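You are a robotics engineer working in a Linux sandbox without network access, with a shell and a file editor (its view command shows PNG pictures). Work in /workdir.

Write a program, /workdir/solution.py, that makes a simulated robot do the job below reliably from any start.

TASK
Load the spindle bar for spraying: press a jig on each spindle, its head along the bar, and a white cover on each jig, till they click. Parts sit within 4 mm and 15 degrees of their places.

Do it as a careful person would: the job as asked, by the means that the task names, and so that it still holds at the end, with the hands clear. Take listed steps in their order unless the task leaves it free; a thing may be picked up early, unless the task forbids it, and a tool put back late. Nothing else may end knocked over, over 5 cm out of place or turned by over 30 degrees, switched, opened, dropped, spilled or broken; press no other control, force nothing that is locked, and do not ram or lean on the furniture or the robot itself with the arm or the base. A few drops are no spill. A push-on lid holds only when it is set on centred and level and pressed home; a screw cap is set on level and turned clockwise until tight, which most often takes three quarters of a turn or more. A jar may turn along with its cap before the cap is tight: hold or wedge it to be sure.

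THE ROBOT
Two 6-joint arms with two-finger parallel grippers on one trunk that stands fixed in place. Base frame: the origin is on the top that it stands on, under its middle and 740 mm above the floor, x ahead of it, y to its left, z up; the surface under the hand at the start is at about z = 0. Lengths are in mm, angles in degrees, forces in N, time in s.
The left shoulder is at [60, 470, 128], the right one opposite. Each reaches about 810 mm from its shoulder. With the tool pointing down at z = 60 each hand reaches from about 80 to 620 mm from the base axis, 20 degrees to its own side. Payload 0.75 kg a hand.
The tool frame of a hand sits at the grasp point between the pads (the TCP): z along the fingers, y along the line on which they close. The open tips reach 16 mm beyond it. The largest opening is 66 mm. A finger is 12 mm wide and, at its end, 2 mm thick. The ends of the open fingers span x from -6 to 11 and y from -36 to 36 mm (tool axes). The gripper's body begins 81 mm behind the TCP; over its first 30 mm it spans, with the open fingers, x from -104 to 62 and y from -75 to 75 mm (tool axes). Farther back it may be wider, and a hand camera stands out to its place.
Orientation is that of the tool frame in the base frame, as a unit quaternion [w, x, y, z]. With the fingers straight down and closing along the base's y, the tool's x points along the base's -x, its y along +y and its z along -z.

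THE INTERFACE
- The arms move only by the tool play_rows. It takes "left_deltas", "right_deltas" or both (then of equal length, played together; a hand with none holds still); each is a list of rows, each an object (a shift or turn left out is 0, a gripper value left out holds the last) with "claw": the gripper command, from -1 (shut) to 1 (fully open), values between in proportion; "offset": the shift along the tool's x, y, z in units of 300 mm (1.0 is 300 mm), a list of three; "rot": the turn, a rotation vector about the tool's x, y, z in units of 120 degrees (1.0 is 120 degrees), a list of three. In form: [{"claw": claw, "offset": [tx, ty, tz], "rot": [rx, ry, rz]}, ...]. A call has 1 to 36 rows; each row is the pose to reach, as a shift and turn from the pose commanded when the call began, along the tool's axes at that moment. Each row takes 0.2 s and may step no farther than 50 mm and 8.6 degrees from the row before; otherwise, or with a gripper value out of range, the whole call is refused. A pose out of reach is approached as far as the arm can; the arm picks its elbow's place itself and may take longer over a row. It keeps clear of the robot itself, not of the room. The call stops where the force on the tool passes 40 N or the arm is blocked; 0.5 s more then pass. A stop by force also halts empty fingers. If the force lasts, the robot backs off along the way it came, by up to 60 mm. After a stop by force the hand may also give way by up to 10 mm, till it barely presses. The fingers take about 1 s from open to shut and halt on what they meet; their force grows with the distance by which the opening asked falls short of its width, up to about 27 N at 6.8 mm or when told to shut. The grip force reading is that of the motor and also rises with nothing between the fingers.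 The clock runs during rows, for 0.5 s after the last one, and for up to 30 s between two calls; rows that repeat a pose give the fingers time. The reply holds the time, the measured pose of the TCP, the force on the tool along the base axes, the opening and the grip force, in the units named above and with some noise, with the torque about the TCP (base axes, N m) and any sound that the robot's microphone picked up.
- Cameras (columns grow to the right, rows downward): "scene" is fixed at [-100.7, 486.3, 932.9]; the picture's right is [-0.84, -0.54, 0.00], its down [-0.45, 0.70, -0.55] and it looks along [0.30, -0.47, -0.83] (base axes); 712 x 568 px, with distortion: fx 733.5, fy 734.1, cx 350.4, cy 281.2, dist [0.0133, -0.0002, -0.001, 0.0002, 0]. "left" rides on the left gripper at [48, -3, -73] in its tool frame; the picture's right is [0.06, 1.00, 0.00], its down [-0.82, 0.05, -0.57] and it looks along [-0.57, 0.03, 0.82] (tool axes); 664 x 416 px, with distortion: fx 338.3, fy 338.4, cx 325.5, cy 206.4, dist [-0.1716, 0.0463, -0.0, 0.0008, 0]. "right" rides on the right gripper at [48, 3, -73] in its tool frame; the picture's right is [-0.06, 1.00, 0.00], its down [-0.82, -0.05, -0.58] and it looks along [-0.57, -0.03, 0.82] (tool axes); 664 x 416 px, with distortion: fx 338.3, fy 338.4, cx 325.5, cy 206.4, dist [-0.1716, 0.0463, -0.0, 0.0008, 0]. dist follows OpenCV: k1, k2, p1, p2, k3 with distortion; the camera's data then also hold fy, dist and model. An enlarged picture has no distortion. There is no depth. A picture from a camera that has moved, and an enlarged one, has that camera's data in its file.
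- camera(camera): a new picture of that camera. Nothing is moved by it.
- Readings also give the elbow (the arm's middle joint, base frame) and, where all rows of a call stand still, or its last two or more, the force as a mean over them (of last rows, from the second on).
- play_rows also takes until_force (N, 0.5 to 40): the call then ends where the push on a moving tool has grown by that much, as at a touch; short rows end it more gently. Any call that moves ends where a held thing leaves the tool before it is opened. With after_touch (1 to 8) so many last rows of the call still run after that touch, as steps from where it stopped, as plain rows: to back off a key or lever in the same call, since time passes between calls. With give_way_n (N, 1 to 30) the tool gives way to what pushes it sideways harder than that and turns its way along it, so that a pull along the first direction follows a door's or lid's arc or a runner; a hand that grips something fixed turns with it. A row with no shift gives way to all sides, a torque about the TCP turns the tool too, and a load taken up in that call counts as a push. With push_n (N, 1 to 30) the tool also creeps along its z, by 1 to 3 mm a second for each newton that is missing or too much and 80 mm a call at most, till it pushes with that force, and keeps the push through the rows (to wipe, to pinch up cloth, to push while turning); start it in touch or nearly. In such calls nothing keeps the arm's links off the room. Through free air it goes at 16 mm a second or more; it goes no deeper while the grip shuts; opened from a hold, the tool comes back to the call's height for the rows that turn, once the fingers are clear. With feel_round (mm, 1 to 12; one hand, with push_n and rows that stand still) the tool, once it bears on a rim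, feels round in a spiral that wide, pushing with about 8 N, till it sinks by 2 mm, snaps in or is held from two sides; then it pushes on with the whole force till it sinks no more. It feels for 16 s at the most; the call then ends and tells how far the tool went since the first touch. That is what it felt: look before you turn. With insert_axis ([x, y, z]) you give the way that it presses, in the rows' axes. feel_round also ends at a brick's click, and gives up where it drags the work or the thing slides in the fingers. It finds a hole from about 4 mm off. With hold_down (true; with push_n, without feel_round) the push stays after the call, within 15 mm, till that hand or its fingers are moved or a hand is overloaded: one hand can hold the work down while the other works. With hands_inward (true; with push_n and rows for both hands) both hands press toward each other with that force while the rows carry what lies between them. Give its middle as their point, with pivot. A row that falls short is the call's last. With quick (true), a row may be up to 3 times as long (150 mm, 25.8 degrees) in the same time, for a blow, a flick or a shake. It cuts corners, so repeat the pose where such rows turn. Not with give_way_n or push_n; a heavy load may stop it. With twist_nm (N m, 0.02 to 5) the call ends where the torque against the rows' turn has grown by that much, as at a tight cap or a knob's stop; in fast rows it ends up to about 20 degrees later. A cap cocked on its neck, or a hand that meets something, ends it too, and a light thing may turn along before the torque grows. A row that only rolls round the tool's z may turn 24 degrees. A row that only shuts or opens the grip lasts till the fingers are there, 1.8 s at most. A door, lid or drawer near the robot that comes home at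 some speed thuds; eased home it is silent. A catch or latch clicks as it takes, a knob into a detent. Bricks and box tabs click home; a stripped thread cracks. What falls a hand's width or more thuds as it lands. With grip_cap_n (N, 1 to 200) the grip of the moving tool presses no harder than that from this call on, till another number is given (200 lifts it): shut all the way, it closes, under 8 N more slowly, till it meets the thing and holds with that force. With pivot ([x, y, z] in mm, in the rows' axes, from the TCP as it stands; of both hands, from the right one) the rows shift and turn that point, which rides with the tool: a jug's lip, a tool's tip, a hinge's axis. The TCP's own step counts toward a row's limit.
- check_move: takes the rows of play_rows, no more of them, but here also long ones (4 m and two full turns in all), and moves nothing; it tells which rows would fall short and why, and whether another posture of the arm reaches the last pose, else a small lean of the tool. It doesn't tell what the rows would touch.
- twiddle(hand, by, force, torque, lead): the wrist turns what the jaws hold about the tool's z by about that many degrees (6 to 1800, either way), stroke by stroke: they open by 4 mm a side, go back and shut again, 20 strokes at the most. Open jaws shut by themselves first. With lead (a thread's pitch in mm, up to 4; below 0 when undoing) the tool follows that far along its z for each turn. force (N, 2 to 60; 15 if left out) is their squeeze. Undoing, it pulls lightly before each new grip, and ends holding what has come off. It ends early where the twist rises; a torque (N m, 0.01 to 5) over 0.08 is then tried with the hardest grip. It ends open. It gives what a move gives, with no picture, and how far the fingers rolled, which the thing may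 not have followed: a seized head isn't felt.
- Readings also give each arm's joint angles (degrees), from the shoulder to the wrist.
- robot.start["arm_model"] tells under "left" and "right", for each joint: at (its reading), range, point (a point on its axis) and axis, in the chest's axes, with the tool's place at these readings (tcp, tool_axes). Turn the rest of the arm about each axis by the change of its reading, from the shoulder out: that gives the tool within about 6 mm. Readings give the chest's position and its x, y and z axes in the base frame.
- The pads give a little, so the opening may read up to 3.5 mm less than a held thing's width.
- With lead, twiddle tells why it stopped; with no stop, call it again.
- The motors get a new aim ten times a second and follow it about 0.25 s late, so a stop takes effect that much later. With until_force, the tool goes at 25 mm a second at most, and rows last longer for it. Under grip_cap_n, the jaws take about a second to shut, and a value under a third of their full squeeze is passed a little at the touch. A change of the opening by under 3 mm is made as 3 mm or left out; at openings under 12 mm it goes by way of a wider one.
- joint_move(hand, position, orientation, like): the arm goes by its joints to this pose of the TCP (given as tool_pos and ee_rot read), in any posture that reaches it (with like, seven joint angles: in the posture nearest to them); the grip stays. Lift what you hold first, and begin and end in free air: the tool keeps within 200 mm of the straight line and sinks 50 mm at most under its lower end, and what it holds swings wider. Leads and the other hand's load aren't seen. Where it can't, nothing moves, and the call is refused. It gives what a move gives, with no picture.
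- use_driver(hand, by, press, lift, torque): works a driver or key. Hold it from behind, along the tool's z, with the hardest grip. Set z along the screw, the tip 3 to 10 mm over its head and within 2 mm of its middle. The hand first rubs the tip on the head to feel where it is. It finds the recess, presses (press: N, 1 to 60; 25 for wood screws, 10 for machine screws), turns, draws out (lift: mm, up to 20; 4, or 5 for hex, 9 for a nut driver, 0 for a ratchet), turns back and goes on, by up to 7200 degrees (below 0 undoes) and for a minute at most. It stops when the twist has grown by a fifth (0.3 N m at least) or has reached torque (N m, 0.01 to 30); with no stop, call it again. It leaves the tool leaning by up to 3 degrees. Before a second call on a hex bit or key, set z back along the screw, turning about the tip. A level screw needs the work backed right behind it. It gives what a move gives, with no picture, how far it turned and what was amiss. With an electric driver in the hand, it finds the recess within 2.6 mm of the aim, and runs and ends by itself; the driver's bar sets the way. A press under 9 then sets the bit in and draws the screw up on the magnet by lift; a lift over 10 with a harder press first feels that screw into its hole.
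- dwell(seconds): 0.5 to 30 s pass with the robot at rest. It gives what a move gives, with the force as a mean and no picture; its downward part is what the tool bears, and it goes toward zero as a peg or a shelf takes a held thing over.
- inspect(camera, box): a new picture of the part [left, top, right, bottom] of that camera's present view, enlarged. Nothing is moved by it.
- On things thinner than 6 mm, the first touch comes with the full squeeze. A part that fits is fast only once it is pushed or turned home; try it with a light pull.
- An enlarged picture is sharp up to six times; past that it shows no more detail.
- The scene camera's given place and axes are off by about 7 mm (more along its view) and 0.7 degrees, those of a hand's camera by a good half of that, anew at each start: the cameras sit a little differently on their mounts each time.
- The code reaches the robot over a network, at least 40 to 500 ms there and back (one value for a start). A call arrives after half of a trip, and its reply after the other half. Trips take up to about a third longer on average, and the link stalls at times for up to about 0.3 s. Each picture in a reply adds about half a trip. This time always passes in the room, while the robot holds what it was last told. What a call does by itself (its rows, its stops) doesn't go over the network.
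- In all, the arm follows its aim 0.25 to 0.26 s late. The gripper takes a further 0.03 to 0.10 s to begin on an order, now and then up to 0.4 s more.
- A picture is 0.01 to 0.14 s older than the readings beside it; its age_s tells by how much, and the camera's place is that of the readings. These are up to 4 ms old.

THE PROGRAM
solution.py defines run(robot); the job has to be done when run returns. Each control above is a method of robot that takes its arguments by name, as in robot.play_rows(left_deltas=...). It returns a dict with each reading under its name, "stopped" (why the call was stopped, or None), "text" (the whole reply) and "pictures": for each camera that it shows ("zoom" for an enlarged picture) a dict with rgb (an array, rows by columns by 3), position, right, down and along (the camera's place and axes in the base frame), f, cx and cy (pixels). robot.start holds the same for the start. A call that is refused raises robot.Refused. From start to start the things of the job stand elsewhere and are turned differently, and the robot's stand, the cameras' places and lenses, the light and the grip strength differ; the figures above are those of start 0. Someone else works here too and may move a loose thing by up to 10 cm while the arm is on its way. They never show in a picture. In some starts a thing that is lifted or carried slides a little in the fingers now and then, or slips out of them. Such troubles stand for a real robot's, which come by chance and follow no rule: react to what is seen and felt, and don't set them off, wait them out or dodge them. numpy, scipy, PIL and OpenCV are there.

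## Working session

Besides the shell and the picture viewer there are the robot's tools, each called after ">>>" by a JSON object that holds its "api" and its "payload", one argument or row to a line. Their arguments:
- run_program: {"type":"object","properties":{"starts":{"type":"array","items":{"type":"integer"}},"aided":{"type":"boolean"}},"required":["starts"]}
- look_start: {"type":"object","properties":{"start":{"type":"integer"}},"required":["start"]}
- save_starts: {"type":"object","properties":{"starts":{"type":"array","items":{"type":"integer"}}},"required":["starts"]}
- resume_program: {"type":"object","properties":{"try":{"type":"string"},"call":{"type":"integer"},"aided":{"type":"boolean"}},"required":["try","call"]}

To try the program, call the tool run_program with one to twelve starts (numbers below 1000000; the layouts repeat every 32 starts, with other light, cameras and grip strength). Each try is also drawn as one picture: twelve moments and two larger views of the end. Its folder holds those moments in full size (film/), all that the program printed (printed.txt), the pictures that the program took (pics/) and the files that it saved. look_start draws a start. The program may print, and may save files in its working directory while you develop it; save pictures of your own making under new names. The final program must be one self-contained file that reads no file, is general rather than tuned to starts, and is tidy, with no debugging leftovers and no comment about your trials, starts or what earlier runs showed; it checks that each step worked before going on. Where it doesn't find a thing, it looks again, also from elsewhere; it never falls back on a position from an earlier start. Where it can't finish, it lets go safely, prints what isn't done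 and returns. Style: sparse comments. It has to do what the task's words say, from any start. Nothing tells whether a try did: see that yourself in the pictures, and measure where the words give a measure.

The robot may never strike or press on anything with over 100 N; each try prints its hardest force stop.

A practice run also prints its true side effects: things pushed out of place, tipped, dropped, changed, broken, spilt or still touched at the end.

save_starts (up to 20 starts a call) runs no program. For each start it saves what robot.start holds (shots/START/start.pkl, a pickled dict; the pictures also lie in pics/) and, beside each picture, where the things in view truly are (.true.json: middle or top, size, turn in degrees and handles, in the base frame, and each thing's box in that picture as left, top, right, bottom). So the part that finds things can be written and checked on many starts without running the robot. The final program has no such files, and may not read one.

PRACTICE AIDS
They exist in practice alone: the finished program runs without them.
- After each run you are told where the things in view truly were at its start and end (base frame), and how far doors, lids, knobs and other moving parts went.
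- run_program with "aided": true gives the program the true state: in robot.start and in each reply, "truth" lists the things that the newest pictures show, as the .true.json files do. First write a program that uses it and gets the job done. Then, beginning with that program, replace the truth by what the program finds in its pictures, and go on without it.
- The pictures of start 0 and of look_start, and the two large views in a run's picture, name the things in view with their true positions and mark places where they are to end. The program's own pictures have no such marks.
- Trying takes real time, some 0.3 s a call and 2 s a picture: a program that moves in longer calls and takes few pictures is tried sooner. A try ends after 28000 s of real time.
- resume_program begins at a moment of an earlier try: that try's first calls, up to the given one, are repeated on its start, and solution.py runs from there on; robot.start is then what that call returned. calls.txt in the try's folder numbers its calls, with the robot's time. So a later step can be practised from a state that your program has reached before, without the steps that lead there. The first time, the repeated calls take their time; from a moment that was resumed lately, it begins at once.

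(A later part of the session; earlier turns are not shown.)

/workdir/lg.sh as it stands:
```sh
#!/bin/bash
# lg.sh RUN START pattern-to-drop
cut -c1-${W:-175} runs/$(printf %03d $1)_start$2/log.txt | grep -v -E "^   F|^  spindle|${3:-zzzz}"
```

```bash
cd /workdir && cat src/g_plan.py
```

```text
# ---------------------------------------------------------------- grasps and rests

class Grasps:
    """Tool poses in a part's axes, with the width that each closes on, its cost, and whether it can mount the part."""

    def __init__(self, rows):
        self.rows = list(rows)
        self.poses, self.widths, self.costs, self.mounts = (np.array(column) for column in zip(*self.rows))

    def above_table(self, T, slack=0.0):
        """Which grasps of a part at T keep the hand off the table."""
        good = np.zeros(len(self.poses), bool)
        for width in np.unique(self.widths):
            good[self.widths == width] = table_clearance(T @ self.poses[self.widths == width], width + slack) > 1.2
        return good


def grasp_rows(shape, point, frame, lean, depth, width, cost, mounts):
    """Both ways round, the hand leans in over a point of the part with its fingertips by depth beyond it."""
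    beyond = (depth - 6 * abs(np.sin(np.radians(lean)))) / np.cos(np.radians(lean))
    for flip in spin(2, [0, 180]):
        T = pose(frame @ spin(1, lean) @ flip, point) @ shift([0, 0, beyond] - FINGER_TIP)
        if clearance(T, width + 8, shape.points[::2]) > 2.5:
            yield T, width, cost + 2 * (shape is JIG and T[2, 0] > 0.3 and T[2, 3] < 60), mounts


def jig_grasps():
    """Across the socket from any side, across the neck, and across the head from above."""
    sideways = np.array([[0, 1, 0], [0, 0, -1], [-1, 0, 0]], float)
    for height, roll, lean, depth in itertools.product((12, 19, 26, 32), range(0, 360, 15), (-45, -30, -15, 0, 15, 27, 35, 42), (5, 9)):
        cost = abs(height - 26) / 8 + 2 * abs(np.sin(np.radians(roll))) + (depth < 9) / 2
        yield from grasp_rows(JIG, (0, 0, height), spin(2, roll) @ sideways, lean, depth, 12, cost, True)
    for roll, lean in itertools.product((0, 180), (-30, -15, 0, 10)):
        yield from grasp_rows(JIG, (0, 3.2, 51), spin(2, roll) @ sideways, lean, 7, 10.5, 3, True)
    for x, lean in itertools.product((-17, 17), range(-45, 46, 15)):
        yield from grasp_rows(JIG, (x, 0, 86), spin(1, 180), lean, 8, 20, 2 + abs(lean) / 30, True)


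def cover_grasps():
    """Across the walls from the crown or the open side; and from a wall's edge to the crown, deep or just by the upper wall."""
    for x, lean in itertools.product((0, -12, 12, -26, 26), range(-45, 46, 15)):
        cost, ear = abs(x) / 8 + abs(lean) / 30, 2.6 * (abs(x) > 20)
        for depth, extra in ((9, 0), (4, 1)) if not ear else ():
            yield from grasp_rows(COVER, (x, 0, 2), spin(1, 180), lean, depth, 24.2, cost + extra, True)
            yield from grasp_rows(COVER, (x, 0, -4), np.eye(3), lean, depth, 24.2, cost + extra, False)
        for sign, (roll, depth, width, extra) in itertools.product((-1, 1), [(70, 1.5, 32.5, 0), (80, 5, 31, 2), (90, 6, 29, 4), (90, -5.2, 28.5, 5)]):
            if depth > 0 or not lean:
                frame = spin(0, sign * roll) @ spin(1, 180)
                yield from grasp_rows(COVER, (x, 0, 1 - ear / 2), frame, lean, depth, width + ear, cost + extra + abs(lean) / 20, False)


def pressing(point, yaws, leans):
    """Tool poses that set the fingertips on a point from above."""
    return np.array([pose(spin(2, yaw) @ spin(1, 180 + lean), point) @ shift([5 * np.sign(lean), 0, 0] - FINGER_TIP)
                     for yaw in yaws for lean in leans])


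JIG.grasps, COVER.grasps = Grasps(jig_grasps()), Grasps(cover_grasps())


def tipped(shape, rest, a, b, angle):
    """A rest turned about the line from a to b on the table; let go there, the part falls back."""
    T = shift(*a, 0) @ pose(rot(angle * unit([*np.subtract(b, a), 0]))) @ shift(-a[0], -a[1], 0) @ rest
    return [raised(T, -apply(T, shape.points)[:, 2].min()), rest]


# Ways to put a part on the table: its pose when it is let go, and the pose that it then takes.
FACE_DOWN, FACE_UP = pose(spin(0, 87), (0, 50, 6.4)), pose(spin(0, -90), (0, -50, 10.5))
JIG.rests = np.array([[FACE_DOWN] * 2, [FACE_UP] * 2] + [
    tipped(JIG, rest, (s * x, 50), (s * 31, -35), -s * angle)
    for angle in (30, 55) for rest, x in ((FACE_DOWN, 0), (FACE_UP, 31)) for s in (-1, 1)])
JIG.rest_costs = [0, 0] + [5] * 4 + [9] * 4
STANDING, ON_CROWN = shift(0, 0, 15.8), pose(spin(0, 180), (0, 0, 15.5))
LYING = {s: pose(spin(0, 90 * s), (0, 0, 12.1)) for s in (-1, 1)}
COVER.rests = np.array([[rest] * 2 for rest in (STANDING, *LYING.values(), ON_CROWN)] + [
    tipped(COVER, rest, (0, -s * edge), (s, -s * edge), angle)
    for s in (-1, 1) for rest, edge, angle in ((STANDING, 12, 22), (LYING[s], 14, 38))])
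COVER.rest_costs = [0, 0, 0, 20] + [0, 3] * 2
SPOTS = (pose(p=grid(np.arange(120, 361, 40), np.arange(-360, 401, 40), [0]))[:, None] @ pose(spin(2, np.arange(0, 360, 30)))).reshape(-1, 4, 4)
SHARED_SPOT = np.array([240.0, 0, 0])


# ---------------------------------------------------------------- planning

EASY_LIMITS = LIMITS + [[4, -4], [2, -4], [10, -3], [6, -6], [4, -4], [6, -6]]


class Move:
    """An arm takes a part and lets it go at goal: on a spindle, or on the table, where it comes to rest."""

    def __init__(self, cost, arm=None, part=None, grasp=(None, None), goal=None, pin=None, rest=None):
        self.cost, self.arm, self.part = cost, arm, part
        self.in_part, self.width = grasp[:2]
        self.goal, self.pin, self.rest = goal, pin, rest


def strain(arm, poses):
    """Cost of an arm's way in to these tool poses and up from them; infinite where it can't go."""
    q = arm.model.solve(np.array([poses, poses @ shift(0, 0, -STANDOFF), raised(poses, LIFT)]))
    spare = room(q, EASY_LIMITS).min(0)
    return np.where((spare > 0) & (np.ptp(q, axis=0).max(-1) < 40), 10 / (np.abs(spare) + 5), np.inf)


@functools.lru_cache(maxsize=None)
def spot_strains(arm, shape, rest):
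    """The grasps that can mount a part from this rest, and their costs at each spot."""
    T, grasps = shape.rests[rest, 1], shape.grasps
    good = np.flatnonzero(grasps.mounts & grasps.above_table(T, WIDE))
    costs = [strain(arm, SPOTS @ T @ grasps.poses[grasp]) + grasps.costs[grasp] for grasp in good]
    return good, np.reshape(costs, (len(good), len(SPOTS))).astype(np.float32)


def crowding(T, width, cloud, picking=True):
    """Cost of how close the hand passes things on its way in to T and up from it, and the opening to have there."""
    options = [(np.inf, width + NARROW)]
    cloud = cloud[norm(cloud - apply(T, [0, 0, -120]), axis=1) < 215]
    for opening, extra in ((width + NARROW, 2.5), (width + WIDE, 0)):
        if picking and table_clearance(T, opening) < 1.2:
            break
        least = 8.0
        for leg in [(T @ shift(0, 0, -back), opening) for back in (0, 15, 30, STANDOFF)] + [(raised(T, up), width) for up in (LIFT / 2, LIFT)]:
            least = min(least, clearance(*leg, cloud, limit=8.0))
            if least < -1.5:
                return min(options)
        options.append((extra + (8 - least) / 1.5 + 4 * max(0, 2 - least), opening))
    return min(options)


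class Planner:
    """Finds moves for the loose parts of one shape; if an arm holds one, for that part as it is held."""

    def __init__(self, scene, arms, shape):
        self.scene, self.arms, self.shape, self.grasps = scene, arms, shape, shape.grasps
        self.parts = [part for part in scene.of(shape) if part.pin is None]
        self.holder = next((arm for arm in arms if arm.held and arm.held[0].shape is shape), None)
        if self.holder:
            part, in_hand = self.holder.held
            self.parts = [part]
            mounts = shape is JIG or (abs(in_hand[1, 1]) > 0.9 and in_hand[2, 2] < -0.5)
            self.grasps = Grasps(self.grasps.rows + [(inv(in_hand), self.holder.opening, np.inf, mounts)])
        self.to_come = scene.jigs_to_come()
        self.clouds = {part: scene.cloud(part) for part in self.parts}
        self.goals = [(pin, scene.place(shape, pin) @ turn) for pin in scene.open_pins(shape) for turn in HALF_TURNS]
        self.pins = [pin for pin, _ in self.goals]
        self.mounting = np.array([[np.where(self.grasps.mounts & self.grasps.above_table(goal), strain(arm, goal @ self.grasps.poses), np.inf)
                                   for _, goal in self.goals] for arm in arms]).reshape(len(arms), len(self.goals), len(self.grasps.poses))
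        self.known = {}

    def crowding(self, part, T, grasp, picking=True, later=False):
        """With later, also the jigs that are still to be mounted are in the way."""
        if self.holder and T is part.pose:
            return 0.0
        key = part, T.tobytes(), grasp, picking, later
            cloud = np.vstack([self.clouds[part], self.to_come]) if later else self.clouds[part]
            self.known[key] = crowding(T @ self.grasps.poses[grasp], self.grasps.widths[grasp], cloud, picking)[0]

    def picking(self, part, T):
        """Cost of each grasp for each arm, apart from crowding."""
        costs = np.full((len(self.arms), len(self.grasps.poses)), np.inf)
        if self.holder and T is part.pose:
            costs[self.arms.index(self.holder), -1] = 0
            return costs
        good = self.grasps.above_table(T, NARROW)
        costs[:, good] = [strain(arm, T @ self.grasps.poses[good]) + self.grasps.costs[good] for arm in self.arms]
        for failed in self.scene.failed:
            moved, turned = gap(T @ self.grasps.poses, failed)
            costs += 2 * np.exp(-moved / 25) * (1 + 3 * np.exp(-turned / 20))
        return costs

    def best_pick(self, part, T=None, later=False):
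        T = part.pose if T is None else T
        return cheapest(self.picking(part, T), lambda _, grasp: self.crowding(part, T, grasp, later=later), 600)

    def hemmed_in(self):
        """For loose parts near the bar: the open spindles on which a jig would make them hard to take."""
        found = {}
        seats = {pin: self.scene.place(JIG, pin) for pin in self.scene.open_pins(JIG)}
        for part in self.parts:
            if seats and not self.holder and self.scene.behind_bar(part.centre) > -200:
                column = np.vstack([part.points[::3] + up * UP for up in range(0, 140, 10)])
                pins = {pin for pin, seat in seats.items() if JIG.distance(apply(inv(seat), column)).min() < 6}
                index, cost = self.best_pick(part)
                if cost > 12:
                    pins |= {pin for pin, seat in seats.items() if norm(seat[:2, 3] - part.centre[:2]) < 140}
                elif self.best_pick(part, later=True)[1] > cost + 3:
                    T, width = part.pose @ self.grasps.poses[index[1]], self.grasps.widths[index[1]]
                    pins |= {pin for pin, seat in seats.items() if crowding(T, width, apply(seat, JIG.points))[0] > 4}
                if pins:
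                    found[part] = np.isin(range(6), list(pins))
        return found

    def touches(self, part, T):
        """Whether the part at T would meet another loose one."""
        return any(self.shape.distance(apply(inv(T), other.points)).min() < 1.2 for other in self.scene.parts
                   if other is not part and other.pin is None and norm(other.centre - T[:3, 3]) < 200)

    def risk(self, part):
        """Cost of taking a part that lies under another one, or whose pose is in doubt."""
        buried = not self.holder and any(self.touches(part, raised(part.pose, up)) for up in (7, 14, 25))
        return 8.0 * buried + 60 * max(0, 0.48 - part.score)

    def direct(self, part, T, pin_costs, later=False):
        """The best move that takes a part from T onto a spindle."""
        costs = self.picking(part, T)[:, None] + self.mounting + pin_costs[self.pins, None]
        costs[:, [self.touches(part, goal) for _, goal in self.goals]] = np.inf
        index, cost = cheapest(costs, lambda _, goal, grasp: self.crowding(part, T, grasp, True, later)
                               + self.crowding(part, self.goals[goal][1], grasp, False, later), 3000)
        if index is None:
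            return Move(np.inf)
        pin, goal = self.goals[index[1]]
        return Move(cost, self.arms[index[0]], part, self.grasps.rows[index[2]], goal, pin)

    def staged(self, part, pin_costs):
        """The best move that puts a part down where it is easier to take onto a spindle."""
        picks = self.picking(part, part.pose)
        limit = self.best_pick(part)[1] + 8
        for grasp in np.flatnonzero(picks.min(0) < limit):
            picks[:, grasp] += self.crowding(part, part.pose, grasp)
        picks[picks >= limit] = np.inf
        cloud = self.clouds[part]
        things = cKDTree(cloud[cloud[:, 2] < 60, :2])
        best = Move(np.inf)
        for k, (release, rest) in enumerate(self.shape.rests):
            usable = np.where(self.grasps.above_table(raised(release, 2.5 * bool(self.holder))), picks, np.inf)
            options = [np.unravel_index(flat, picks.shape) for flat in np.argsort(usable, axis=None)[:16] if np.isfinite(usable.flat[flat])]
            if not options or usable.min() + 5 + self.shape.rest_costs[k] > best.cost:
                continue
            footprints = apply(SPOTS @ rest, self.shape.points[::len(self.shape.points) // 25])[..., :2]
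            free = things.query(footprints, distance_upper_bound=30)[0].min(1) > 20
            spots = SPOTS[free]
            onward = detour = 25 + pin_costs[self.pins].min(initial=99) + norm(spots[:, :3, 3] - SHARED_SPOT, axis=1) / 25
            for arm, mounting in zip(self.arms, (self.mounting + pin_costs[self.pins, None]).min(1, initial=np.inf)):
                good, costs = spot_strains(arm, self.shape, k)
                onward = np.minimum(onward, (costs[:, free] + mounting[good, None]).min(0, initial=np.inf))
            costs = np.array([picks[arm, grasp] + strain(self.arms[arm], spots @ release @ self.grasps.poses[grasp]) for arm, grasp in options])
            costs += onward + norm(spots[:, :3, 3] - part.centre, axis=1) / 300 + 5 + 3 * part.moves + self.shape.rest_costs[k]

            @functools.lru_cache(maxsize=None)
            def hindrance(spot):
                return max(0, min(detour[spot], self.direct(part, spots[spot] @ rest, pin_costs, self.shape is COVER).cost) - onward[spot])

            def extra(option, spot):
                close = self.crowding(part, spots[spot] @ release, options[option][1], False)
                return close if np.isinf(close) else close + hindrance(spot)

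            index, cost = cheapest(np.where(costs < best.cost, costs, np.inf), extra, 150)
            if cost < best.cost:
                arm, grasp = options[index[0]]
                best = Move(cost, self.arms[arm], part, self.grasps.rows[grasp], spots[index[1]] @ release, rest=spots[index[1]] @ rest)
        return best

    def pin_costs(self):
        """Spindles that many parts can reach are kept for later."""
        parts = [part for part in self.scene.of(self.shape) if part.pin is None and not (self.holder and part in self.parts)]
        demand = np.zeros(6)
        for part in parts:
            reachable = np.isfinite(self.picking(part, part.pose)[:, None] + self.mounting).any((0, 2))
            demand[list(itertools.compress(self.pins, reachable))] += 1
        return 0.7 * (demand - demand[demand > 0].min(initial=6)).clip(0)

    def best_move(self, parts, mount, hemmed):
        """The best move of any of these parts; without mount they are only put down elsewhere."""
        moves, shared = [Move(np.inf)], self.pin_costs()
        pin_costs = {part: shared + 60 * sum(pins for other, pins in hemmed.items() if other is not part) for part in parts}

        def offer(part, move):
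            move.cost += self.risk(part)
            moves.append(move)

        for part in parts if mount else []:
            offer(part, self.direct(part, part.pose, pin_costs[part]))
        for part in parts:
            if min(move.cost for move in moves) > self.best_pick(part)[1] + self.risk(part) + 8:
                offer(part, self.staged(part, shared if part in hemmed else pin_costs[part]))
        return min(moves, key=lambda move: move.cost)


def next_move(scene, arms):
    """Jigs come before covers; a cover is only moved early if it is in the way, or if the jigs would hem it in."""
    jigs, covers = Planner(scene, arms, JIG), Planner(scene, arms, COVER)
    if covers.holder or not jigs.goals:
        return covers.best_move(covers.parts, not jigs.goals, {})
    hemmed = {**jigs.hemmed_in(), **covers.hemmed_in()}
    move = jigs.best_move(jigs.parts, True, hemmed)
    if move.cost > 12 and not jigs.holder:
        awkward = [jig for jig in jigs.parts if jigs.best_pick(jig)[1] > 6]
        early = [cover for cover in covers.parts if cover in hemmed
                 or (not cover.moves and any(norm(cover.centre - jig.centre) < 110 for jig in awkward))]
        move = min(move, covers.best_move(early, False, {}), key=lambda option: option.cost)
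    return move
```

```bash
cd /workdir && cat src/a_geom.py src/b_shapes.py
```

```text
"""Loads the spindle bar: six jigs onto the spindles, then six covers onto the jigs.

Lengths are in mm, angles in degrees, poses are 4x4 matrices in the base frame.
"""
import contextlib
import functools
import itertools

import cv2
import numpy as np
from scipy import ndimage
from scipy.spatial import cKDTree
from scipy.spatial.transform import Rotation

inv = np.linalg.inv
norm = np.linalg.norm
UP = np.array([0.0, 0.0, 1.0])
SIDES = ("left", "right")


# ---------------------------------------------------------------- geometry

def rot(vector):
    return cv2.Rodrigues(np.radians(np.asarray(vector, float)))[0]


def rotvec(R):
    return np.degrees(Rotation.from_matrix(R).as_rotvec())


def spin(axis, angle):
    """Rotation matrices about the coordinate axis 0, 1 or 2; angle may be an array."""
    angle = np.radians(np.asarray(angle, float))
    i, j = (axis + 1) % 3, (axis + 2) % 3
    R = np.zeros(angle.shape + (3, 3))
    R[..., axis, axis] = 1
    R[..., i, i] = R[..., j, j] = np.cos(angle)
    R[..., j, i] = np.sin(angle)
    R[..., i, j] = -R[..., j, i]
    return R


def pose(R=np.eye(3), p=(0, 0, 0)):
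    R, p = np.asarray(R, float), np.asarray(p, float)
    T = np.zeros(np.broadcast_shapes(R.shape[:-2], p.shape[:-1]) + (4, 4))
    T[..., :3, :3], T[..., :3, 3], T[..., 3, 3] = R, p, 1
    return T


def shift(*p):
    return pose(p=np.ravel(p))


def raised(T, by):
    return shift(0, 0, by) @ T


def apply(T, points):
    return np.asarray(points, float) @ np.swapaxes(T[..., :3, :3], -1, -2) + (
        T[..., None, :3, 3] if np.ndim(points) > 1 else T[..., :3, 3])


def unit(v):
    v = np.asarray(v, float)
    return v / np.maximum(norm(v, axis=-1, keepdims=True), 1e-12)


def angle_between(a, b):
    return np.degrees(np.arccos(np.clip(np.sum(unit(a) * unit(b), -1), -1, 1)))


def gap(A, B):
    """Distance and angle between two poses."""
    cos = (np.sum(A[..., :3, :3] * B[..., :3, :3], (-1, -2)) - 1) / 2
    return norm(A[..., :3, 3] - B[..., :3, 3], axis=-1), np.degrees(np.arccos(np.clip(cos, -1, 1)))


def blend(A, B, fractions):
    t = np.asarray(fractions, float)[:, None]
    turn = Rotation.from_rotvec(t * np.radians(rotvec(A[:3, :3].T @ B[:3, :3]))).as_matrix()
    return pose(A[:3, :3] @ turn, A[:3, 3] + t * (B[:3, 3] - A[:3, 3]))


def grid(*axes):
    return np.stack(np.meshgrid(*axes, indexing="ij"), -1).reshape(-1, len(axes)).astype(float)


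def cheapest(costs, extra, patience):
    """The index with the least sum of costs and extra(*index), which is slow and never negative."""
    best, least = None, np.inf
    for flat in np.argsort(costs, axis=None)[:patience]:
        index = np.unravel_index(flat, costs.shape)
        if costs[index] >= least - 0.2:
            break
        total = costs[index] + extra(*index)
        if total < least:
            best, least = index, total
    return best, least


# ---------------------------------------------------------------- kinematics

SHOULDER = {"left": np.array([60.0, 470.0, 128.0]), "right": np.array([60.0, -470.0, 128.0])}
UPPER_ARM, UPPER_BEND, FOREARM, HAND = 305.85, 11.227, 300.0, 199.744
# The upper arm may not lean far back: a wall and a shelf stand close to the bench.
LIMITS = np.array([[-150, 150], [-26, 66], [20, 165], [-160, 160], [14, 120], [-166, 166]], float)
WRIST_TO_TOOL = np.array([[0.0, 0, 1], [0, 1, 0], [-1, 0, 0]])


def forward(side, q):
    """Tool pose, elbow and wrist point for joint angles q (..., 6)."""
    q = np.asarray(q, float)
    swing = spin(2, q[..., 0])
    elbow = SHOULDER[side] + UPPER_ARM * (swing @ spin(1, q[..., 1] + UPPER_BEND))[..., 2]
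    R = swing @ spin(1, q[..., 1] + q[..., 2] - 90)
    wrist = elbow + FOREARM * R[..., 0]
    R = R @ spin(0, q[..., 3]) @ spin(1, q[..., 4]) @ spin(0, q[..., 5])
    return pose(R @ WRIST_TO_TOOL, wrist + HAND * R[..., 0]), elbow, wrist


def inverse(side, T):
    """Joint angles (elbow up, wrist bent down) for tool poses; beyond the limits where out of reach."""
    w = T[..., :3, 3] - HAND * T[..., :3, 2] - SHOULDER[side]
    d = np.clip(norm(w, axis=-1), 50, UPPER_ARM + FOREARM - 0.01)
    lift = np.degrees(np.arccos((UPPER_ARM ** 2 + d * d - FOREARM ** 2) / (2 * UPPER_ARM * d)))
    knee = np.degrees(np.arccos((UPPER_ARM ** 2 + FOREARM ** 2 - d * d) / (2 * UPPER_ARM * FOREARM)))
    q1 = np.degrees(np.arctan2(w[..., 1], w[..., 0]))
    q2 = np.degrees(np.arctan2(np.hypot(w[..., 0], w[..., 1]), w[..., 2])) - lift - UPPER_BEND
    q3 = 180 - knee + UPPER_BEND
    M = np.swapaxes(spin(2, q1) @ spin(1, q2 + q3 - 90), -1, -2) @ T[..., :3, :3] @ WRIST_TO_TOOL.T
    q4 = np.degrees(np.arctan2(M[..., 1, 0], -M[..., 2, 0]))
    q5 = np.degrees(np.arccos(np.clip(M[..., 0, 0], -1, 1)))
    q6 = np.degrees(np.arctan2(M[..., 0, 1], M[..., 0, 2]))
    return np.stack([q1, q2, q3, q4, q5, q6], -1)


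def room(q, limits=LIMITS):
    """How far these joint angles are from the limits; below 0 where out of reach."""
    q, swing = np.array(q), np.radians(q[..., 0])
    q[..., 1] *= np.where(q[..., 1] < 0, np.maximum(np.abs(np.cos(swing)), np.abs(np.sin(swing))), 1)
    return np.minimum(q - limits[:, 0], limits[:, 1] - q).min(-1)



# ---------------------------------------------------------------- shapes

def refine(sheet, step):
    """Subdivides a grid of vertices (m, n, k) until no edge is longer than step."""
    for _ in range(2):
        counts = np.ceil(norm(np.diff(sheet[..., :3], axis=0), axis=-1).max(1) / step).clip(1).astype(int)
        strips = [np.linspace(a, b, n, endpoint=False) for a, b, n in zip(sheet, sheet[1:], counts)]
        sheet = np.concatenate(strips + [sheet[-1:]]).swapaxes(0, 1)
    return sheet


def thin_out(points, cell):
    """Indices of one point per cell."""
    key = np.floor(points / cell).astype(np.int64) @ [1 << 40, 1 << 20, 1]
    return np.unique(key, return_index=True)[1]


def lathe(profile, x=0.0, y=0.0, segments=16):
    a = np.linspace(0, 2 * np.pi, segments + 1)
    return np.array([np.c_[x + r * np.cos(a), y + r * np.sin(a), np.full(len(a), z)] for r, z in profile])


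def plate(x, y, z):
    return grid(x, y, [z]).reshape(2, 2, 3)


def box_sides(x, y, z):
    ring = [(x[0], y[0]), (x[1], y[0]), (x[1], y[1]), (x[0], y[1]), (x[0], y[0])]
    return np.array([[(*corner, height) for corner in ring] for height in z], float)


def arch(x, half, top, rise, feet, power=2.4):
    """U-shaped section at x, from the foot at -y over the top to the foot at +y."""
    a = np.linspace(np.pi, 0, 13)
    y = half * np.sign(np.cos(a)) * np.abs(np.cos(a)) ** (2 / power)
    z = top - rise + rise * np.abs(np.sin(a)) ** (2 / power)
    return np.c_[np.full(15, x), np.r_[-half, y, half], np.r_[feet[0], z, feet[1]]]


class Shape:
    """A body made of sheets: its possible outline edges, surface points and distance field."""

    def __init__(self, outlined, plain=(), step=2.5, field=True):
        edges = [self.edges_of(refine(sheet, step)) for sheet in outlined]
        self.edge_at, self.edge_along, self.side_a, self.side_b = np.concatenate(edges, 1)
        fine = np.vstack([refine(s, step * 0.28).reshape(-1, 3) for s in [*outlined, *plain]])
        self.points = fine[thin_out(fine, step)]
        self.low, self.high = fine.min(0), fine.max(0)
        self.centre = (self.low + self.high) / 2
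        self.radius = norm(self.points - self.centre, axis=1).max()
        self.field = None
        if field:
            self.corner = self.low - 16
            empty = np.ones(np.ceil(self.high - self.low + 33).astype(int), bool)
            empty[tuple(np.rint(fine - self.corner).astype(int).T)] = False
            self.field = ndimage.distance_transform_edt(empty).astype(np.float32)

    @staticmethod
    def edges_of(sheet):
        found = []
        for s in (sheet, sheet.swapaxes(0, 1)):
            at, along = (s[:, 1:] + s[:, :-1]) / 2, np.diff(s, axis=1)
            across = np.diff(at, axis=0)
            if np.allclose(s[0], s[-1]):
                sides = across, -np.roll(across, 1, 0)
                at, along = at[:-1], along[:-1]
            else:
                sides = np.concatenate([across, -across[-1:]]), np.concatenate([across[:1], -across])
            found.append(np.reshape([at, along, *sides], (4, -1, 3)))
        return np.concatenate(found, 1)

    def distance(self, points):
        """Distance from the surface, good up to 16 mm."""
        index = np.rint(points - self.corner).astype(np.int32)
        return self.field[tuple(np.clip(index[..., k], 0, self.field.shape[k] - 1) for k in range(3))]

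    def displacement(self, A, B):
        """How far apart two poses put any of its points."""
        return norm(apply(A, self.points) - apply(B, self.points), axis=1).max()

    def hides(self, points, directions):
        """Whether rays from these points run into the body."""
        steps = np.arange(0, 1.4 * self.radius, 1.1, dtype=np.float32)[:, None, None]
        return (self.distance(points.astype(np.float32) + steps * directions.astype(np.float32)) < 0.5).any(0)


def jig_shape():
    """Origin at the socket's mouth, z up the stem, x along the head, the long wall at +y."""
    socket = lathe([(3.8, 0), (6, 0), (6, 36), (6.3, 36.6), (6.3, 39.6), (3.5, 41.6)])
    neck = np.array([box_sides((-w, w), y, [z])[0] for z, w, y in
                     [(41, 5, (-2.6, 3.2)), (55, 5.3, (2.7, 6.8)), (64, 6.3, (5.9, 9.1)), (68, 7.6, (7.2, 9.7))]])
    sections = [(8, 100, 78, 68), (26, 100, 78, 68), (30, 99.6, 79, 69.5), (33, 96.5, 80, 70)]
    heads = [np.array([arch(sign * x, 9.8, top, top - 90, feet) for x, top, *feet in sections]) for sign in (-1, 1)]
    bridge = grid([-8, 8], [9.8], [68, 91]).reshape(2, 2, 3)
    ribs = [grid([x], [-8.5, 8.5], [79, 85]).reshape(2, 2, 3) for x in (-9, 9)]
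    return Shape([socket, neck, *heads, bridge], ribs)


def cover_shape():
    """Origin in the middle, x along the cover, z toward its crown."""
    half = [(19.5, 12.1, 15.5, -13), (26.5, 12.1, 15.5, -15.8), (29, 12.1, 15.5, -15.8),
            (33.1, 11.1, 15.2, -15.4), (35.1, 10.5, 12.5, -13.4), (36.1, 9.9, 10.8, -11.1)]
    sections = [(-x, *rest) for x, *rest in half[::-1]] + half
    return Shape([np.array([arch(x, w, top, top - 3.3, (foot, foot), 3.0) for x, w, top, foot in sections])])


JIG, COVER = jig_shape(), cover_shape()
JIG.name, COVER.name = "jig", "cover"

# The bar, rack and tray have x along their length and the origin on the table.
PINS = 90.0 * (np.arange(6) - 2.5)
BAR_TOP, SEAT_HEIGHT, PIN_TOP = 16.0, 36.0, 68.0
COVER_HEIGHT = 88.0     # of a seated cover's middle over its jig's origin
PIN = [(6.5, 16), (6.5, 19), (5, 19), (5, SEAT_HEIGHT), (3.1, SEAT_HEIGHT), (3.1, 64), (1.5, PIN_TOP)]
BAR = Shape([plate((-275, 275), (-25, 25), BAR_TOP)] + [lathe(PIN, x) for x in PINS],
            [box_sides((-275, 275), (-25, 25), (0, BAR_TOP))], step=3.5, field=False)
SPINDLE = Shape([lathe(PIN)], field=False)
HOLES = 44.0 * (np.arange(6) - 2.5)
RACK = Shape([plate((-135, 135), (-20, 20), 30)],
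             [box_sides((-135, 135), (-20, 20), (0, 30)), plate((-152, 152), (-20, 20), 5)], step=3.5, field=False)
TRAY = Shape([plate((-88.5, 88.5), (-66.5, 66.5), 15)],
             [box_sides((-88.5, 88.5), (-66.5, 66.5), (0, 15))], step=4, field=False)
# The leaflet is a tent; its origin is the middle of its front foot, and it faces +y.
LEAFLET = Shape([np.array([[(x, 0, 0), (x, -96, 265)] for x in (-210, 210)], float)],
                [np.array([[(x, -193, 0), (x, -96, 265)] for x in (-210, 210)], float)], step=7, field=False)

# Sections of a finger in tool axes: z, x from and to, y from and to (outward from the pad).
FINGER = np.array([(-73, -21, 21, 5, 26), (-58, -21, 21, 5, 26), (-50, -28, 28, 4.5, 26), (-42, -27, 27, 4, 24.5),
                   (-35, -24, 21.5, 3.4, 22), (-20, -17.5, 16.5, 2.3, 17), (0, -10, 12.5, 1, 9), (16, -3.5, 8.5, 0, 2)])
FINGER_TIP = np.array([2.5, 0.0, 16.0])
HAND_BOXES = np.array([((-18, -76, -99), (28, 76, -73)), ((18, -14, -96), (64, 14, -69)),
                       ((-108, -23, -139), (-40, 23, -95)), ((-43, -22, -135), (15, 22, -85)),
                       ((-44, -44, -240), (44, 44, -132))], float)


def finger_corners(opening, sign, grow=0.0):
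    return np.array([[(x, sign * (opening / 2 + y), z + grow) for x in (x0 - grow, x1 + grow) for y in (y0 - grow, y1 + grow)]
                     for z, x0, x1, y0, y1 in FINGER])


def hand_corners(opening):
    boxes = [grid(*box.T) for box in HAND_BOXES]
    return np.vstack([finger_corners(opening, sign).reshape(-1, 3) for sign in (-1, 1)] + boxes)


def box_distance(outside):
    """Signed distance from the overshoots along three axes."""
    return np.sqrt(sum(np.maximum(d, 0) ** 2 for d in outside)) + np.minimum(np.maximum.reduce(outside), 0)


def finger_distance(points, opening):
    x, y, z = points[..., 0], np.abs(points[..., 1]) - opening / 2, points[..., 2]
    x0, x1, y0, y1 = (np.interp(z, FINGER[:, 0], FINGER[:, k]) for k in range(1, 5))
    return box_distance([0.93 * np.maximum(x0 - x, x - x1), np.maximum(y0 - y, 0.93 * (y - y1)), np.maximum(z - 16, -73 - z)])


def body_distance(points):
    return np.minimum.reduce([box_distance([np.maximum(low[k] - points[..., k], points[..., k] - high[k]) for k in range(3)])
                              for low, high in HAND_BOXES])
```

```bash
cd /workdir && W=200 ./lg.sh 20 54 'short|above|  in |target| down|pushed' | head -150
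```

```text
SURVEY 26 j[347, 376, 9]0.70 j[419, 116, 29]0.70 j[413, 260, 35]0.63 j[127, -124, 9]0.59 j[388, -197, 9]0.53 j[143, 165, 9]0.51 c[384, -57, 12]0.89 c[233, 36, 12]0.86 c[302, -276, 12]0.85 c[353, 44, 1
MOVE left jig [143.2 165.1   9. ] 4 1.1 tip[ 0 -2 25] a[ 0.  -0.9 -0.5] x[ 0.   0.5 -0.9] 24.0 51.5
 examine 2 [ 0.6 -1.3  1.  -0.  -0.2 -0. ] [-0.  -0.9 -0.4 -1.2  0.1 -0.5] 0.83
[0][1] grasp [ 0.2  0.1 -0.1  0.1  0.1  0. ] [ 0.2 -2.2 -3. ] opening 10.6 12 [ 0.4  0.6 -1.1 -0.2  0.1  0.1] [ 0.  -1.4 -0.1]
 in hand [1.4 0.9 0.8 1.5 0.1 0.1] 0.79 0.79 10.6
[2] in hand [ 0.   0.6  0.2  0.8 -0.   0.2] 0.91 0.91 10.6
[3] in hand [-0.   0.5  0.1  0.4  0.1 -0.1] 0.86 0.86 10.6
   !! left ['heard: snap'] None 171.7
 seat True [ 0.  -0.5 -0.  -0.   0.  -0.1] 0.84
[5]MOVE left jig [419.3 115.6  29. ] 3 6.0 tip[ 2 -2 18] a[ 0.6 -0.6 -0.5] x[-0.3  0.3 -0.9] 24.0 175.5
 examine 2 [ 0.  -0.1  0.1 -0.1  0.2  2.1] [ 0.3 -0.1 -0.1 -0.1 -0.4 -1.8] 0.77
[6][7] grasp [ 0.8  0.3  0.1 -0.3  0.1  0. ] [-3.4  4.4  0.2] opening 11.0 12 [ 0.9  0.1  0.2 -0.2 -0.1 -0.1] [-2.8  3.3  1.7]
 in hand [ 1.   0.5  0.   0.2 -0.2 -0.6] 0.8 0.8 11.0
[8] in hand [-0.1  0.   0.2  0.1  0.6  1.2] 0.8 0.8 11.0
[9] in hand [ 0.9 -1.  -0.3 -0.8 -0.8  0.7] 0.83 0.83 11.0
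   !! left ['heard: snap'] None 218.9
 seat True [ 0.1 -0.4 -0.   0.1 -0.3 -0.6] 0.83
[11]MOVE left jig [413.  259.5  35.4] 5 7.5 tip[-13   0  82] a[ 0.7  0.  -0.7] x[-0.7  0.  -0.7] 32.0 222.8
 examine 2 [-0.3  0.2  0.  -0.1  0.5 -0.4] [-0.6 -0.1  0.3 -0.  -0.1 -0.1] 0.7
[12][13] grasp [-0.5  0.6 -0.2 -0.3 -0.2  0.2] [0.5 0.1 1.1] opening 18.7 20 [-0.   0.6  2.3 -0.1  0.1  0.1] [-2.1  0.8  1. ]
  leave [0.  0.8 0.6] 15.5
 in hand [-0.3  1.   0.2 -0.   0.4 -0.5] 0.74 0.74 18.7
[14] in hand [-1.7 -0.2 -1.1 -0.3  4.6 -1.1] 0.73 0.73 18.7
[15] in hand [ 1.   0.3 -0.4  0.4  0.3 -0.8] 0.72 0.72 18.7
   !! left ['heard: snap'] None 264.9
 seat True [ 0.3  0.4  1.1 -0.3  0.4  2.3] 0.78
[17]MOVE right cover [384.  -56.8  12.1] (array([160.,  80.]), array([0., 1., 0.])) 43.4 tip[0 5 1] a[ 0. -1. -0.] x[ 1.  0. -0.] 40.5 95.4
 examine 2 [ 0.4  1.2  0.   0.1 -0.  -0.2] [-0.7 -0.5 -0.1  0.9 -0.2  0.7] 0.92
[18][19] grasp [0.1 0.1 0.5 0.2 0.1 0.1] [ 0.  -0.7  0.5] opening 0.5 28.5 [ 1.8  1.8 -2.3 -0.4  0.6 -0. ] [0.9 1.1 5.5]
TROUBLE Lost the fingers didn't close on a cover
SURVEY 26 j30.72 j50.63 j40.69 j[347, 376, 9]0.57 j[127, -125, 9]0.57 j[388, -197, 9]0.54 c[353, 44, 12]0.88 c[302, -276, 12]0.84 c[234, 36, 12]0.84 c[376, -58, 16]0.78 c[249, 220, 12]0.76 c[200, -8, 
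MOVE right jig [ 126.8 -124.5    9. ] 0 1.1 tip[ 0 -2 25] a[ 0.  -0.8 -0.6] x[ 0.   0.6 -0.8] 24.0 403.6
 examine 2 [-0.2  0.6  0.1 -0.1  0.3  0.1] [-0.1 -0.2 -0.1 -0.7 -0.   0.2] 0.77
[20][21] grasp [-0.3  0.3 -0.   0.  -0.1 -0. ] [-0.9 -3.7  0.8] opening 10.6 12 [ 0.3  1.   0.1 -0.1  0.1 -0.1] [-1.3 -1.3  0.7]
 in hand [ 0.5  0.9  0.3  0.5 -0.3  0. ] 0.79 0.79 10.6
[22] in hand [ 0.2  0.3 -2.   0.4 -0.5  0. ] 0.93 0.93 10.6
[23] in hand [-0.  -0.5 -0.3 -0.1  0.  -0.1] 0.92 0.92 10.6
   !! right ['heard: snap'] None 471.1
 seat True [-0.3 -0.3  0.7 -0.2  0.  -0.7] 0.68
[25]MOVE left jig [346.6 376.    9. ] 2 1.2 tip[ 0 -1 25] a[ 0.  -0.7 -0.7] x[ 0.   0.7 -0.7] 24.0 359.1
 examine 2 [-0.5 -0.4  0.3 -0.2  0.1 -0.1] [-0.  -0.2  0.  -0.7 -0.  -0.4] 0.82
[26][27] grasp [ 0.3 -0.3  0.   0.1 -0.1  0. ] [-0.8  0.5  1.7] opening 10.6 12 [ 0.5 -0.7  0.2  0.2 -0.  -0. ] [0.4 0.6 3.9]
 in hand [-0.  -0.  -0.6  0.8  0.2 -0. ] 0.79 0.79 10.6
[28] in hand [ 0.2 -0.  -2.4  0.3 -0.2 -0.2] 0.84 0.84 10.6
[29] in hand [ 0.  -0.2 -0.1 -0.3 -0.  -0.1] 0.82 0.82 10.6
   !! left ['heard: snap'] None 528.7
 seat True [ 0.  -1.3  0.3 -0.3  0.1  1.5] 0.84
[31]MOVE right cover [375.5 -57.7  15.7] (array([160., -80.]), array([ 0. ,  0.8, -0.6])) 49.1 tip[12  0  0] a[0. 0. 1.] x[1. 0. 0.] 31.2 481.7
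 examine 2 [-0.4  0.2 -1.3  0.2  0.3 -0.7] [ 0.5  0.8 -2.1 -2.6  2.8  0.1] 0.81
[32][33]   !! right [] stopped in row 2 (right hand): the force on the tool changed by as much as was asked; the commanded pose now lies on the row's line, as far along as the tool got 556.7
TROUBLE Trouble stopped in row 2 (right hand): the force on the tool changed by as much as was asked; the commanded pose now lies on the row's line, as far along as the tool got
SURVEY 26 j30.72 j50.65 j40.65 j20.70 j00.65 j[388, -197, 9]0.57 c[233, 36, 12]0.89 c[353, 44, 12]0.87 c[302, -276, 12]0.86 c[249, 220, 12]0.81 c[200, -8, 12]0.80 c[376, -58, 16]0.76
MOVE right cover [375.5 -57.8  15.7] (array([160., -80.]), array([ 0. , -0.8, -0.6])) 54.2 tip[-12   0   0] a[0. 0. 1.] x[-1.  0.  0.] 36.2 657.3
 examine 2 [ 0.5 -0.2 -1.7 -0.  -0.3 -0.3] [-0.2 -0.4 -1.2  1.3 -3.   0.1] 0.81
[34][35] grasp [-0.   0.8 -1.9 -0.1 -0.2 -0. ] [ 0.8  1.2 -2.1] opening 23.6 24.2 [-0.3  0.4 -4.9  0.2 -0.4 -0. ] [3.5 4.9 0.2]
 in hand [ 0.9  0.7 -0.7 -2.5  1.   0.1] 0.79 0.79 23.6
[36] in hand [ 0.4  0.1  0.6 -0.4 -1.1  0. ] 0.7 0.7 23.6
MOVE right jig [ 388.4 -197.2    9. ] 1 4.6 tip[ 0 -1 25] a[ 0.  -0.7 -0.7] x[ 0.   0.7 -0.7] 24.0 729.9
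 examine 2 [-0.2  0.8  1.  -0.   0.1  0.1] [-0.  -0.1  0.  -0.4  0.1  0.4] 0.8
[38][39] grasp [-0.3  0.2 -0.7  0.1 -0.3 -0.1] [-3.5 -1.7  2. ] opening 10.6 12 [-0.3  0.6 -0.2  0.  -0.2 -0.1] [-2.7 -1.9  1.5]
  leave [-0.3 -0.3  0.9] 0.7
 in hand [ 0.3  0.8  0.1  0.7 -4.5  0.2] 0.58 0.58 10.6
[40] REPLAN 1 1.6
 in hand [-0.4 -1.5 -0.9 -1.   3.8 -1.2] 0.83 0.83 10.7
[41] in hand [-0.  -1.6 -0.9 -0.9  0.   0.1] 0.73 0.73 10.6
   !! right ['heard: snap'] None 786.1
 seat True [-0.3 -0.4  0.6  0.1  0.1  0.7] 0.8
[43]MOVE left cover [233.4  35.7  12.1] (array([200., 120.]), array([0. , 0.4, 0.9])) 8.0 tip[-12  -1   0] a[ 0.  -0.9 -0.3] x[ 1.  0. -0.] 44.5 611.0
 examine 2 [-0.3 -0.3 -0.4  0.1  0.2  0. ] [ 0.3 -0.1  0.1  0.8  0.2 -0.3] 0.95
[44][45] grasp [-1.2 -0.4 -0.5 -0.  -0.3  0.2] [ 2.2 -5.2 -0.6] opening 33.7 32.5 [-1.1 -1.9 -0.6  0.3 -0.3  0.1] [ 1.5 -3.7 -0.5]
 in hand [-0.6  0.1  1.1  0.1  0.6  0.2] 0.68 0.68 33.7
[46] in hand [-0.1 -1.2 -0.6  3.7 -0.4  0.3] 0.91 0.91 33.0
MOVE left cover [200.  120.   15.7] 5 0.5 tip[ 0  0 -7] a[ 0.  0. -1.] x[1. 0. 0.] 36.2 837.2
 examine 2 [ 1.8  0.  -1.  -0.2 -0.1  1.4] [ 0.3  0.1  1.4  0.3 -1.7  0. ] 0.9
[48][49] grasp [ 0.4  0.6 -0.3 -0.   0.   0.1] [ 0.1 -0.6 -2.9] opening 23.4 24.2 [-0.4  0.9 -1.9 -0.2  0.2  0.1] [1.4 0.6 0.7]
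 in hand [-0.8 -1.7 -0.3  0.2  0.3  0.2] 0.87 0.87 23.4
[50] in hand [-0.1  0.1 -0.6  0.6 -0.9 -0. ] 0.88 0.88 23.4
[51] in hand [-0.  -0.1  0.1 -0.4 -0.1  0. ] 0.83 0.83 23.4
   !! left ['heard: snap'] None 876.9
 seat True [ 0.6  0.   4.1  0.3 -4.4 -0.1] 0.72
[53]MOVE left cover [352.6  43.9  12.1] (array([120.,  80.]), array([ 0. , -0.4,  0.9])) 6.9 tip[0 1 0] a[ 0.   0.9 -0.3] x[ 1. -0.  0.] 44.5 880.7
 examine 2 [-0.7  0.6 -0.3  0.1  0.1 -0.1] [ 0.   0.1 -0.1  0.1  0.   0. ] 0.97
[54][55] grasp [-2.1 -1.5 -1.1  0.1 -0.2  0.2] [ 0.4 -2.5 -2.3] opening 28.3 32.5 [-3.3 -0.6 -3.2  0.1 -0.6  0.1] [ 0.4 -0.6  0.6]
 in hand [-1.8  0.8  0.4 -3.   0.8  3.1] 0.71 0.71 28.2
[56] in hand [ 0.1 -0.2  0.1 -2.3 -0.   0. ] 0.75 0.75 28.2
MOVE left cover [120.   80.   15.7] 4 0.5 tip[ 0  0 -7] a[ 0.  0. -1.] x[1. 0. 0.] 36.2 927.1
 examine 2 [0. 0. 0. 0. 0. 0.] [0. 0. 0. 0. 0. 0.] 0.0
[58][59]TROUBLE Lost a cover isn't where it was
SURVEY 26 j30.67 j50.68 j40.62 j20.69 j00.62 j10.66 c50.68 c[168, -75, 14]0.87 c[302, -276, 12]0.83 c[249, 221, 12]0.83 c[200, -8, 12]0.82 c[64, 55, 12]0.81
MOVE right cover [ 301.8 -276.5   12.1] (array([ 320., -280.]), array([0. , 0.4, 0.9])) 6.5 tip[ 0 -1  0] a[ 0.  -0.9 -0.3] x[-1. -0. -0.] 44.5 1036.2
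 examine 2 [ 0.1  1.8  1.1  0.   0.1 -0.1] [ 0.1 -0.5 -0.  -0.4  0.  -0.1] 0.88
[60][61] grasp [-0.4  0.3 -0.4 -0.1  0.   0. ] [ 2.8  1.6 -1.1] opening 33.5 32.5 [-0.6  0.5 -0.6 -0.  -0.2 -0.2] [ 3.6  1.  -0.5]
 in hand [ 0.2 -0.4  2.3  1.3  0.1 -0.2] 0.69 0.69 33.5
[62] in hand [ 0.1 -0.2  0.3 -0.4 -0.5  0.3] 0.75 0.75 33.4
MOVE right cover [ 320.  -280.    15.7] 0 0.7 tip[ 0  0 -7] a[ 0.  0. -1.] x[1. 0. 0.] 36.2 1091.1
 examine 2 [-0.3 -1.2  0.8 -0.4 -0.1 -0.1] [ 0.2  0.1  1.4 -0.6 -1.7  0. ] 0.9
[64][65] grasp [-0.6 -0.4  0.   0.1 -0.1  0.2] [ 3.6  2.3 -2. ] opening 23.5 24.2 [ 0.4  0.3  0.3  0.1 -0.1  0.1] [ 1.9  2.1 -0.7]
 in hand [-0.6  0.3 -1.3 -0.   0.6 -0.2] 0.65 0.65 23.5
[66] in hand [-0.1 -0.  -0.1 -0.2  0.   0. ] 0.83 0.83 23.4
[67] in hand [ 0.2 -0.1  0.2 -0.3 -0.4 -0.1] 0.72 0.72 23.4
   !! right ['heard: snap'] None 1122.3
 seat True [ 0.4 -1.   0.1 -1.  -1.3 -0.1] 0.86
[69]MOVE left cover [199.7  -8.4  12.1] (array([200.,  40.]), array([0. , 0.4, 0.9])) 6.7 tip[ 0 -1  0] a[ 0.  -0.9 -0.3] x[-1. -0. -0.] 44.5 989.1
 examine 2 [ 0.5 -0.5  0.1  0.   0.  -0.1] [ 0.3 -0.6 -0.1 -0.  -0.  -0. ] 0.95
[70][71] grasp [ 0.1 -0.4  0.4  0.1 -0.2 -0.3] [-0.4  0.2  2.3] opening 27.5 32.5 [ 0.4 -1.3  2.7 -0.  -0.  -0. ] [-0.2 -1.7  2.1]
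  leave [-0.3 -0.1  0.9] 1.6
 in hand [ 2.  -0.4  0.7  1.  -0.1  2.4] 0.66 0.66 27.4
[72] in hand [ 0.4 -1.  -0.2 -0.7 -1.   2. ] 0.73 0.73 27.4
MOVE left cover [200.   40.   15.7] 4 0.6 tip[ 0  0 -7] a[ 0.  0. -1.] x[-1.  0. -0.] 36.2 1172.0
 examine 2 [ -4.5 -11.9  -4.1  89.9  -4.   -4.1] [-0.   0.3 -0.5  2.2 -0.2 -1.1] 0.89
[74][75]MOVE left cover [63.6 54.7 12.1] (array([200., 160.]), array([ 0. , -0.4,  0.9])) 8.8 tip[0 0 1] a[ 0.3  0.9 -0.3] x[-1.   0.2 -0.1] 44.5 1180.0
 examine 2 [ 1.1  0.4 -0.8 -0.1  0.2  0.2] [ 0.1  0.7  0.  -0.3 -0.2 -0. ] 0.95
```

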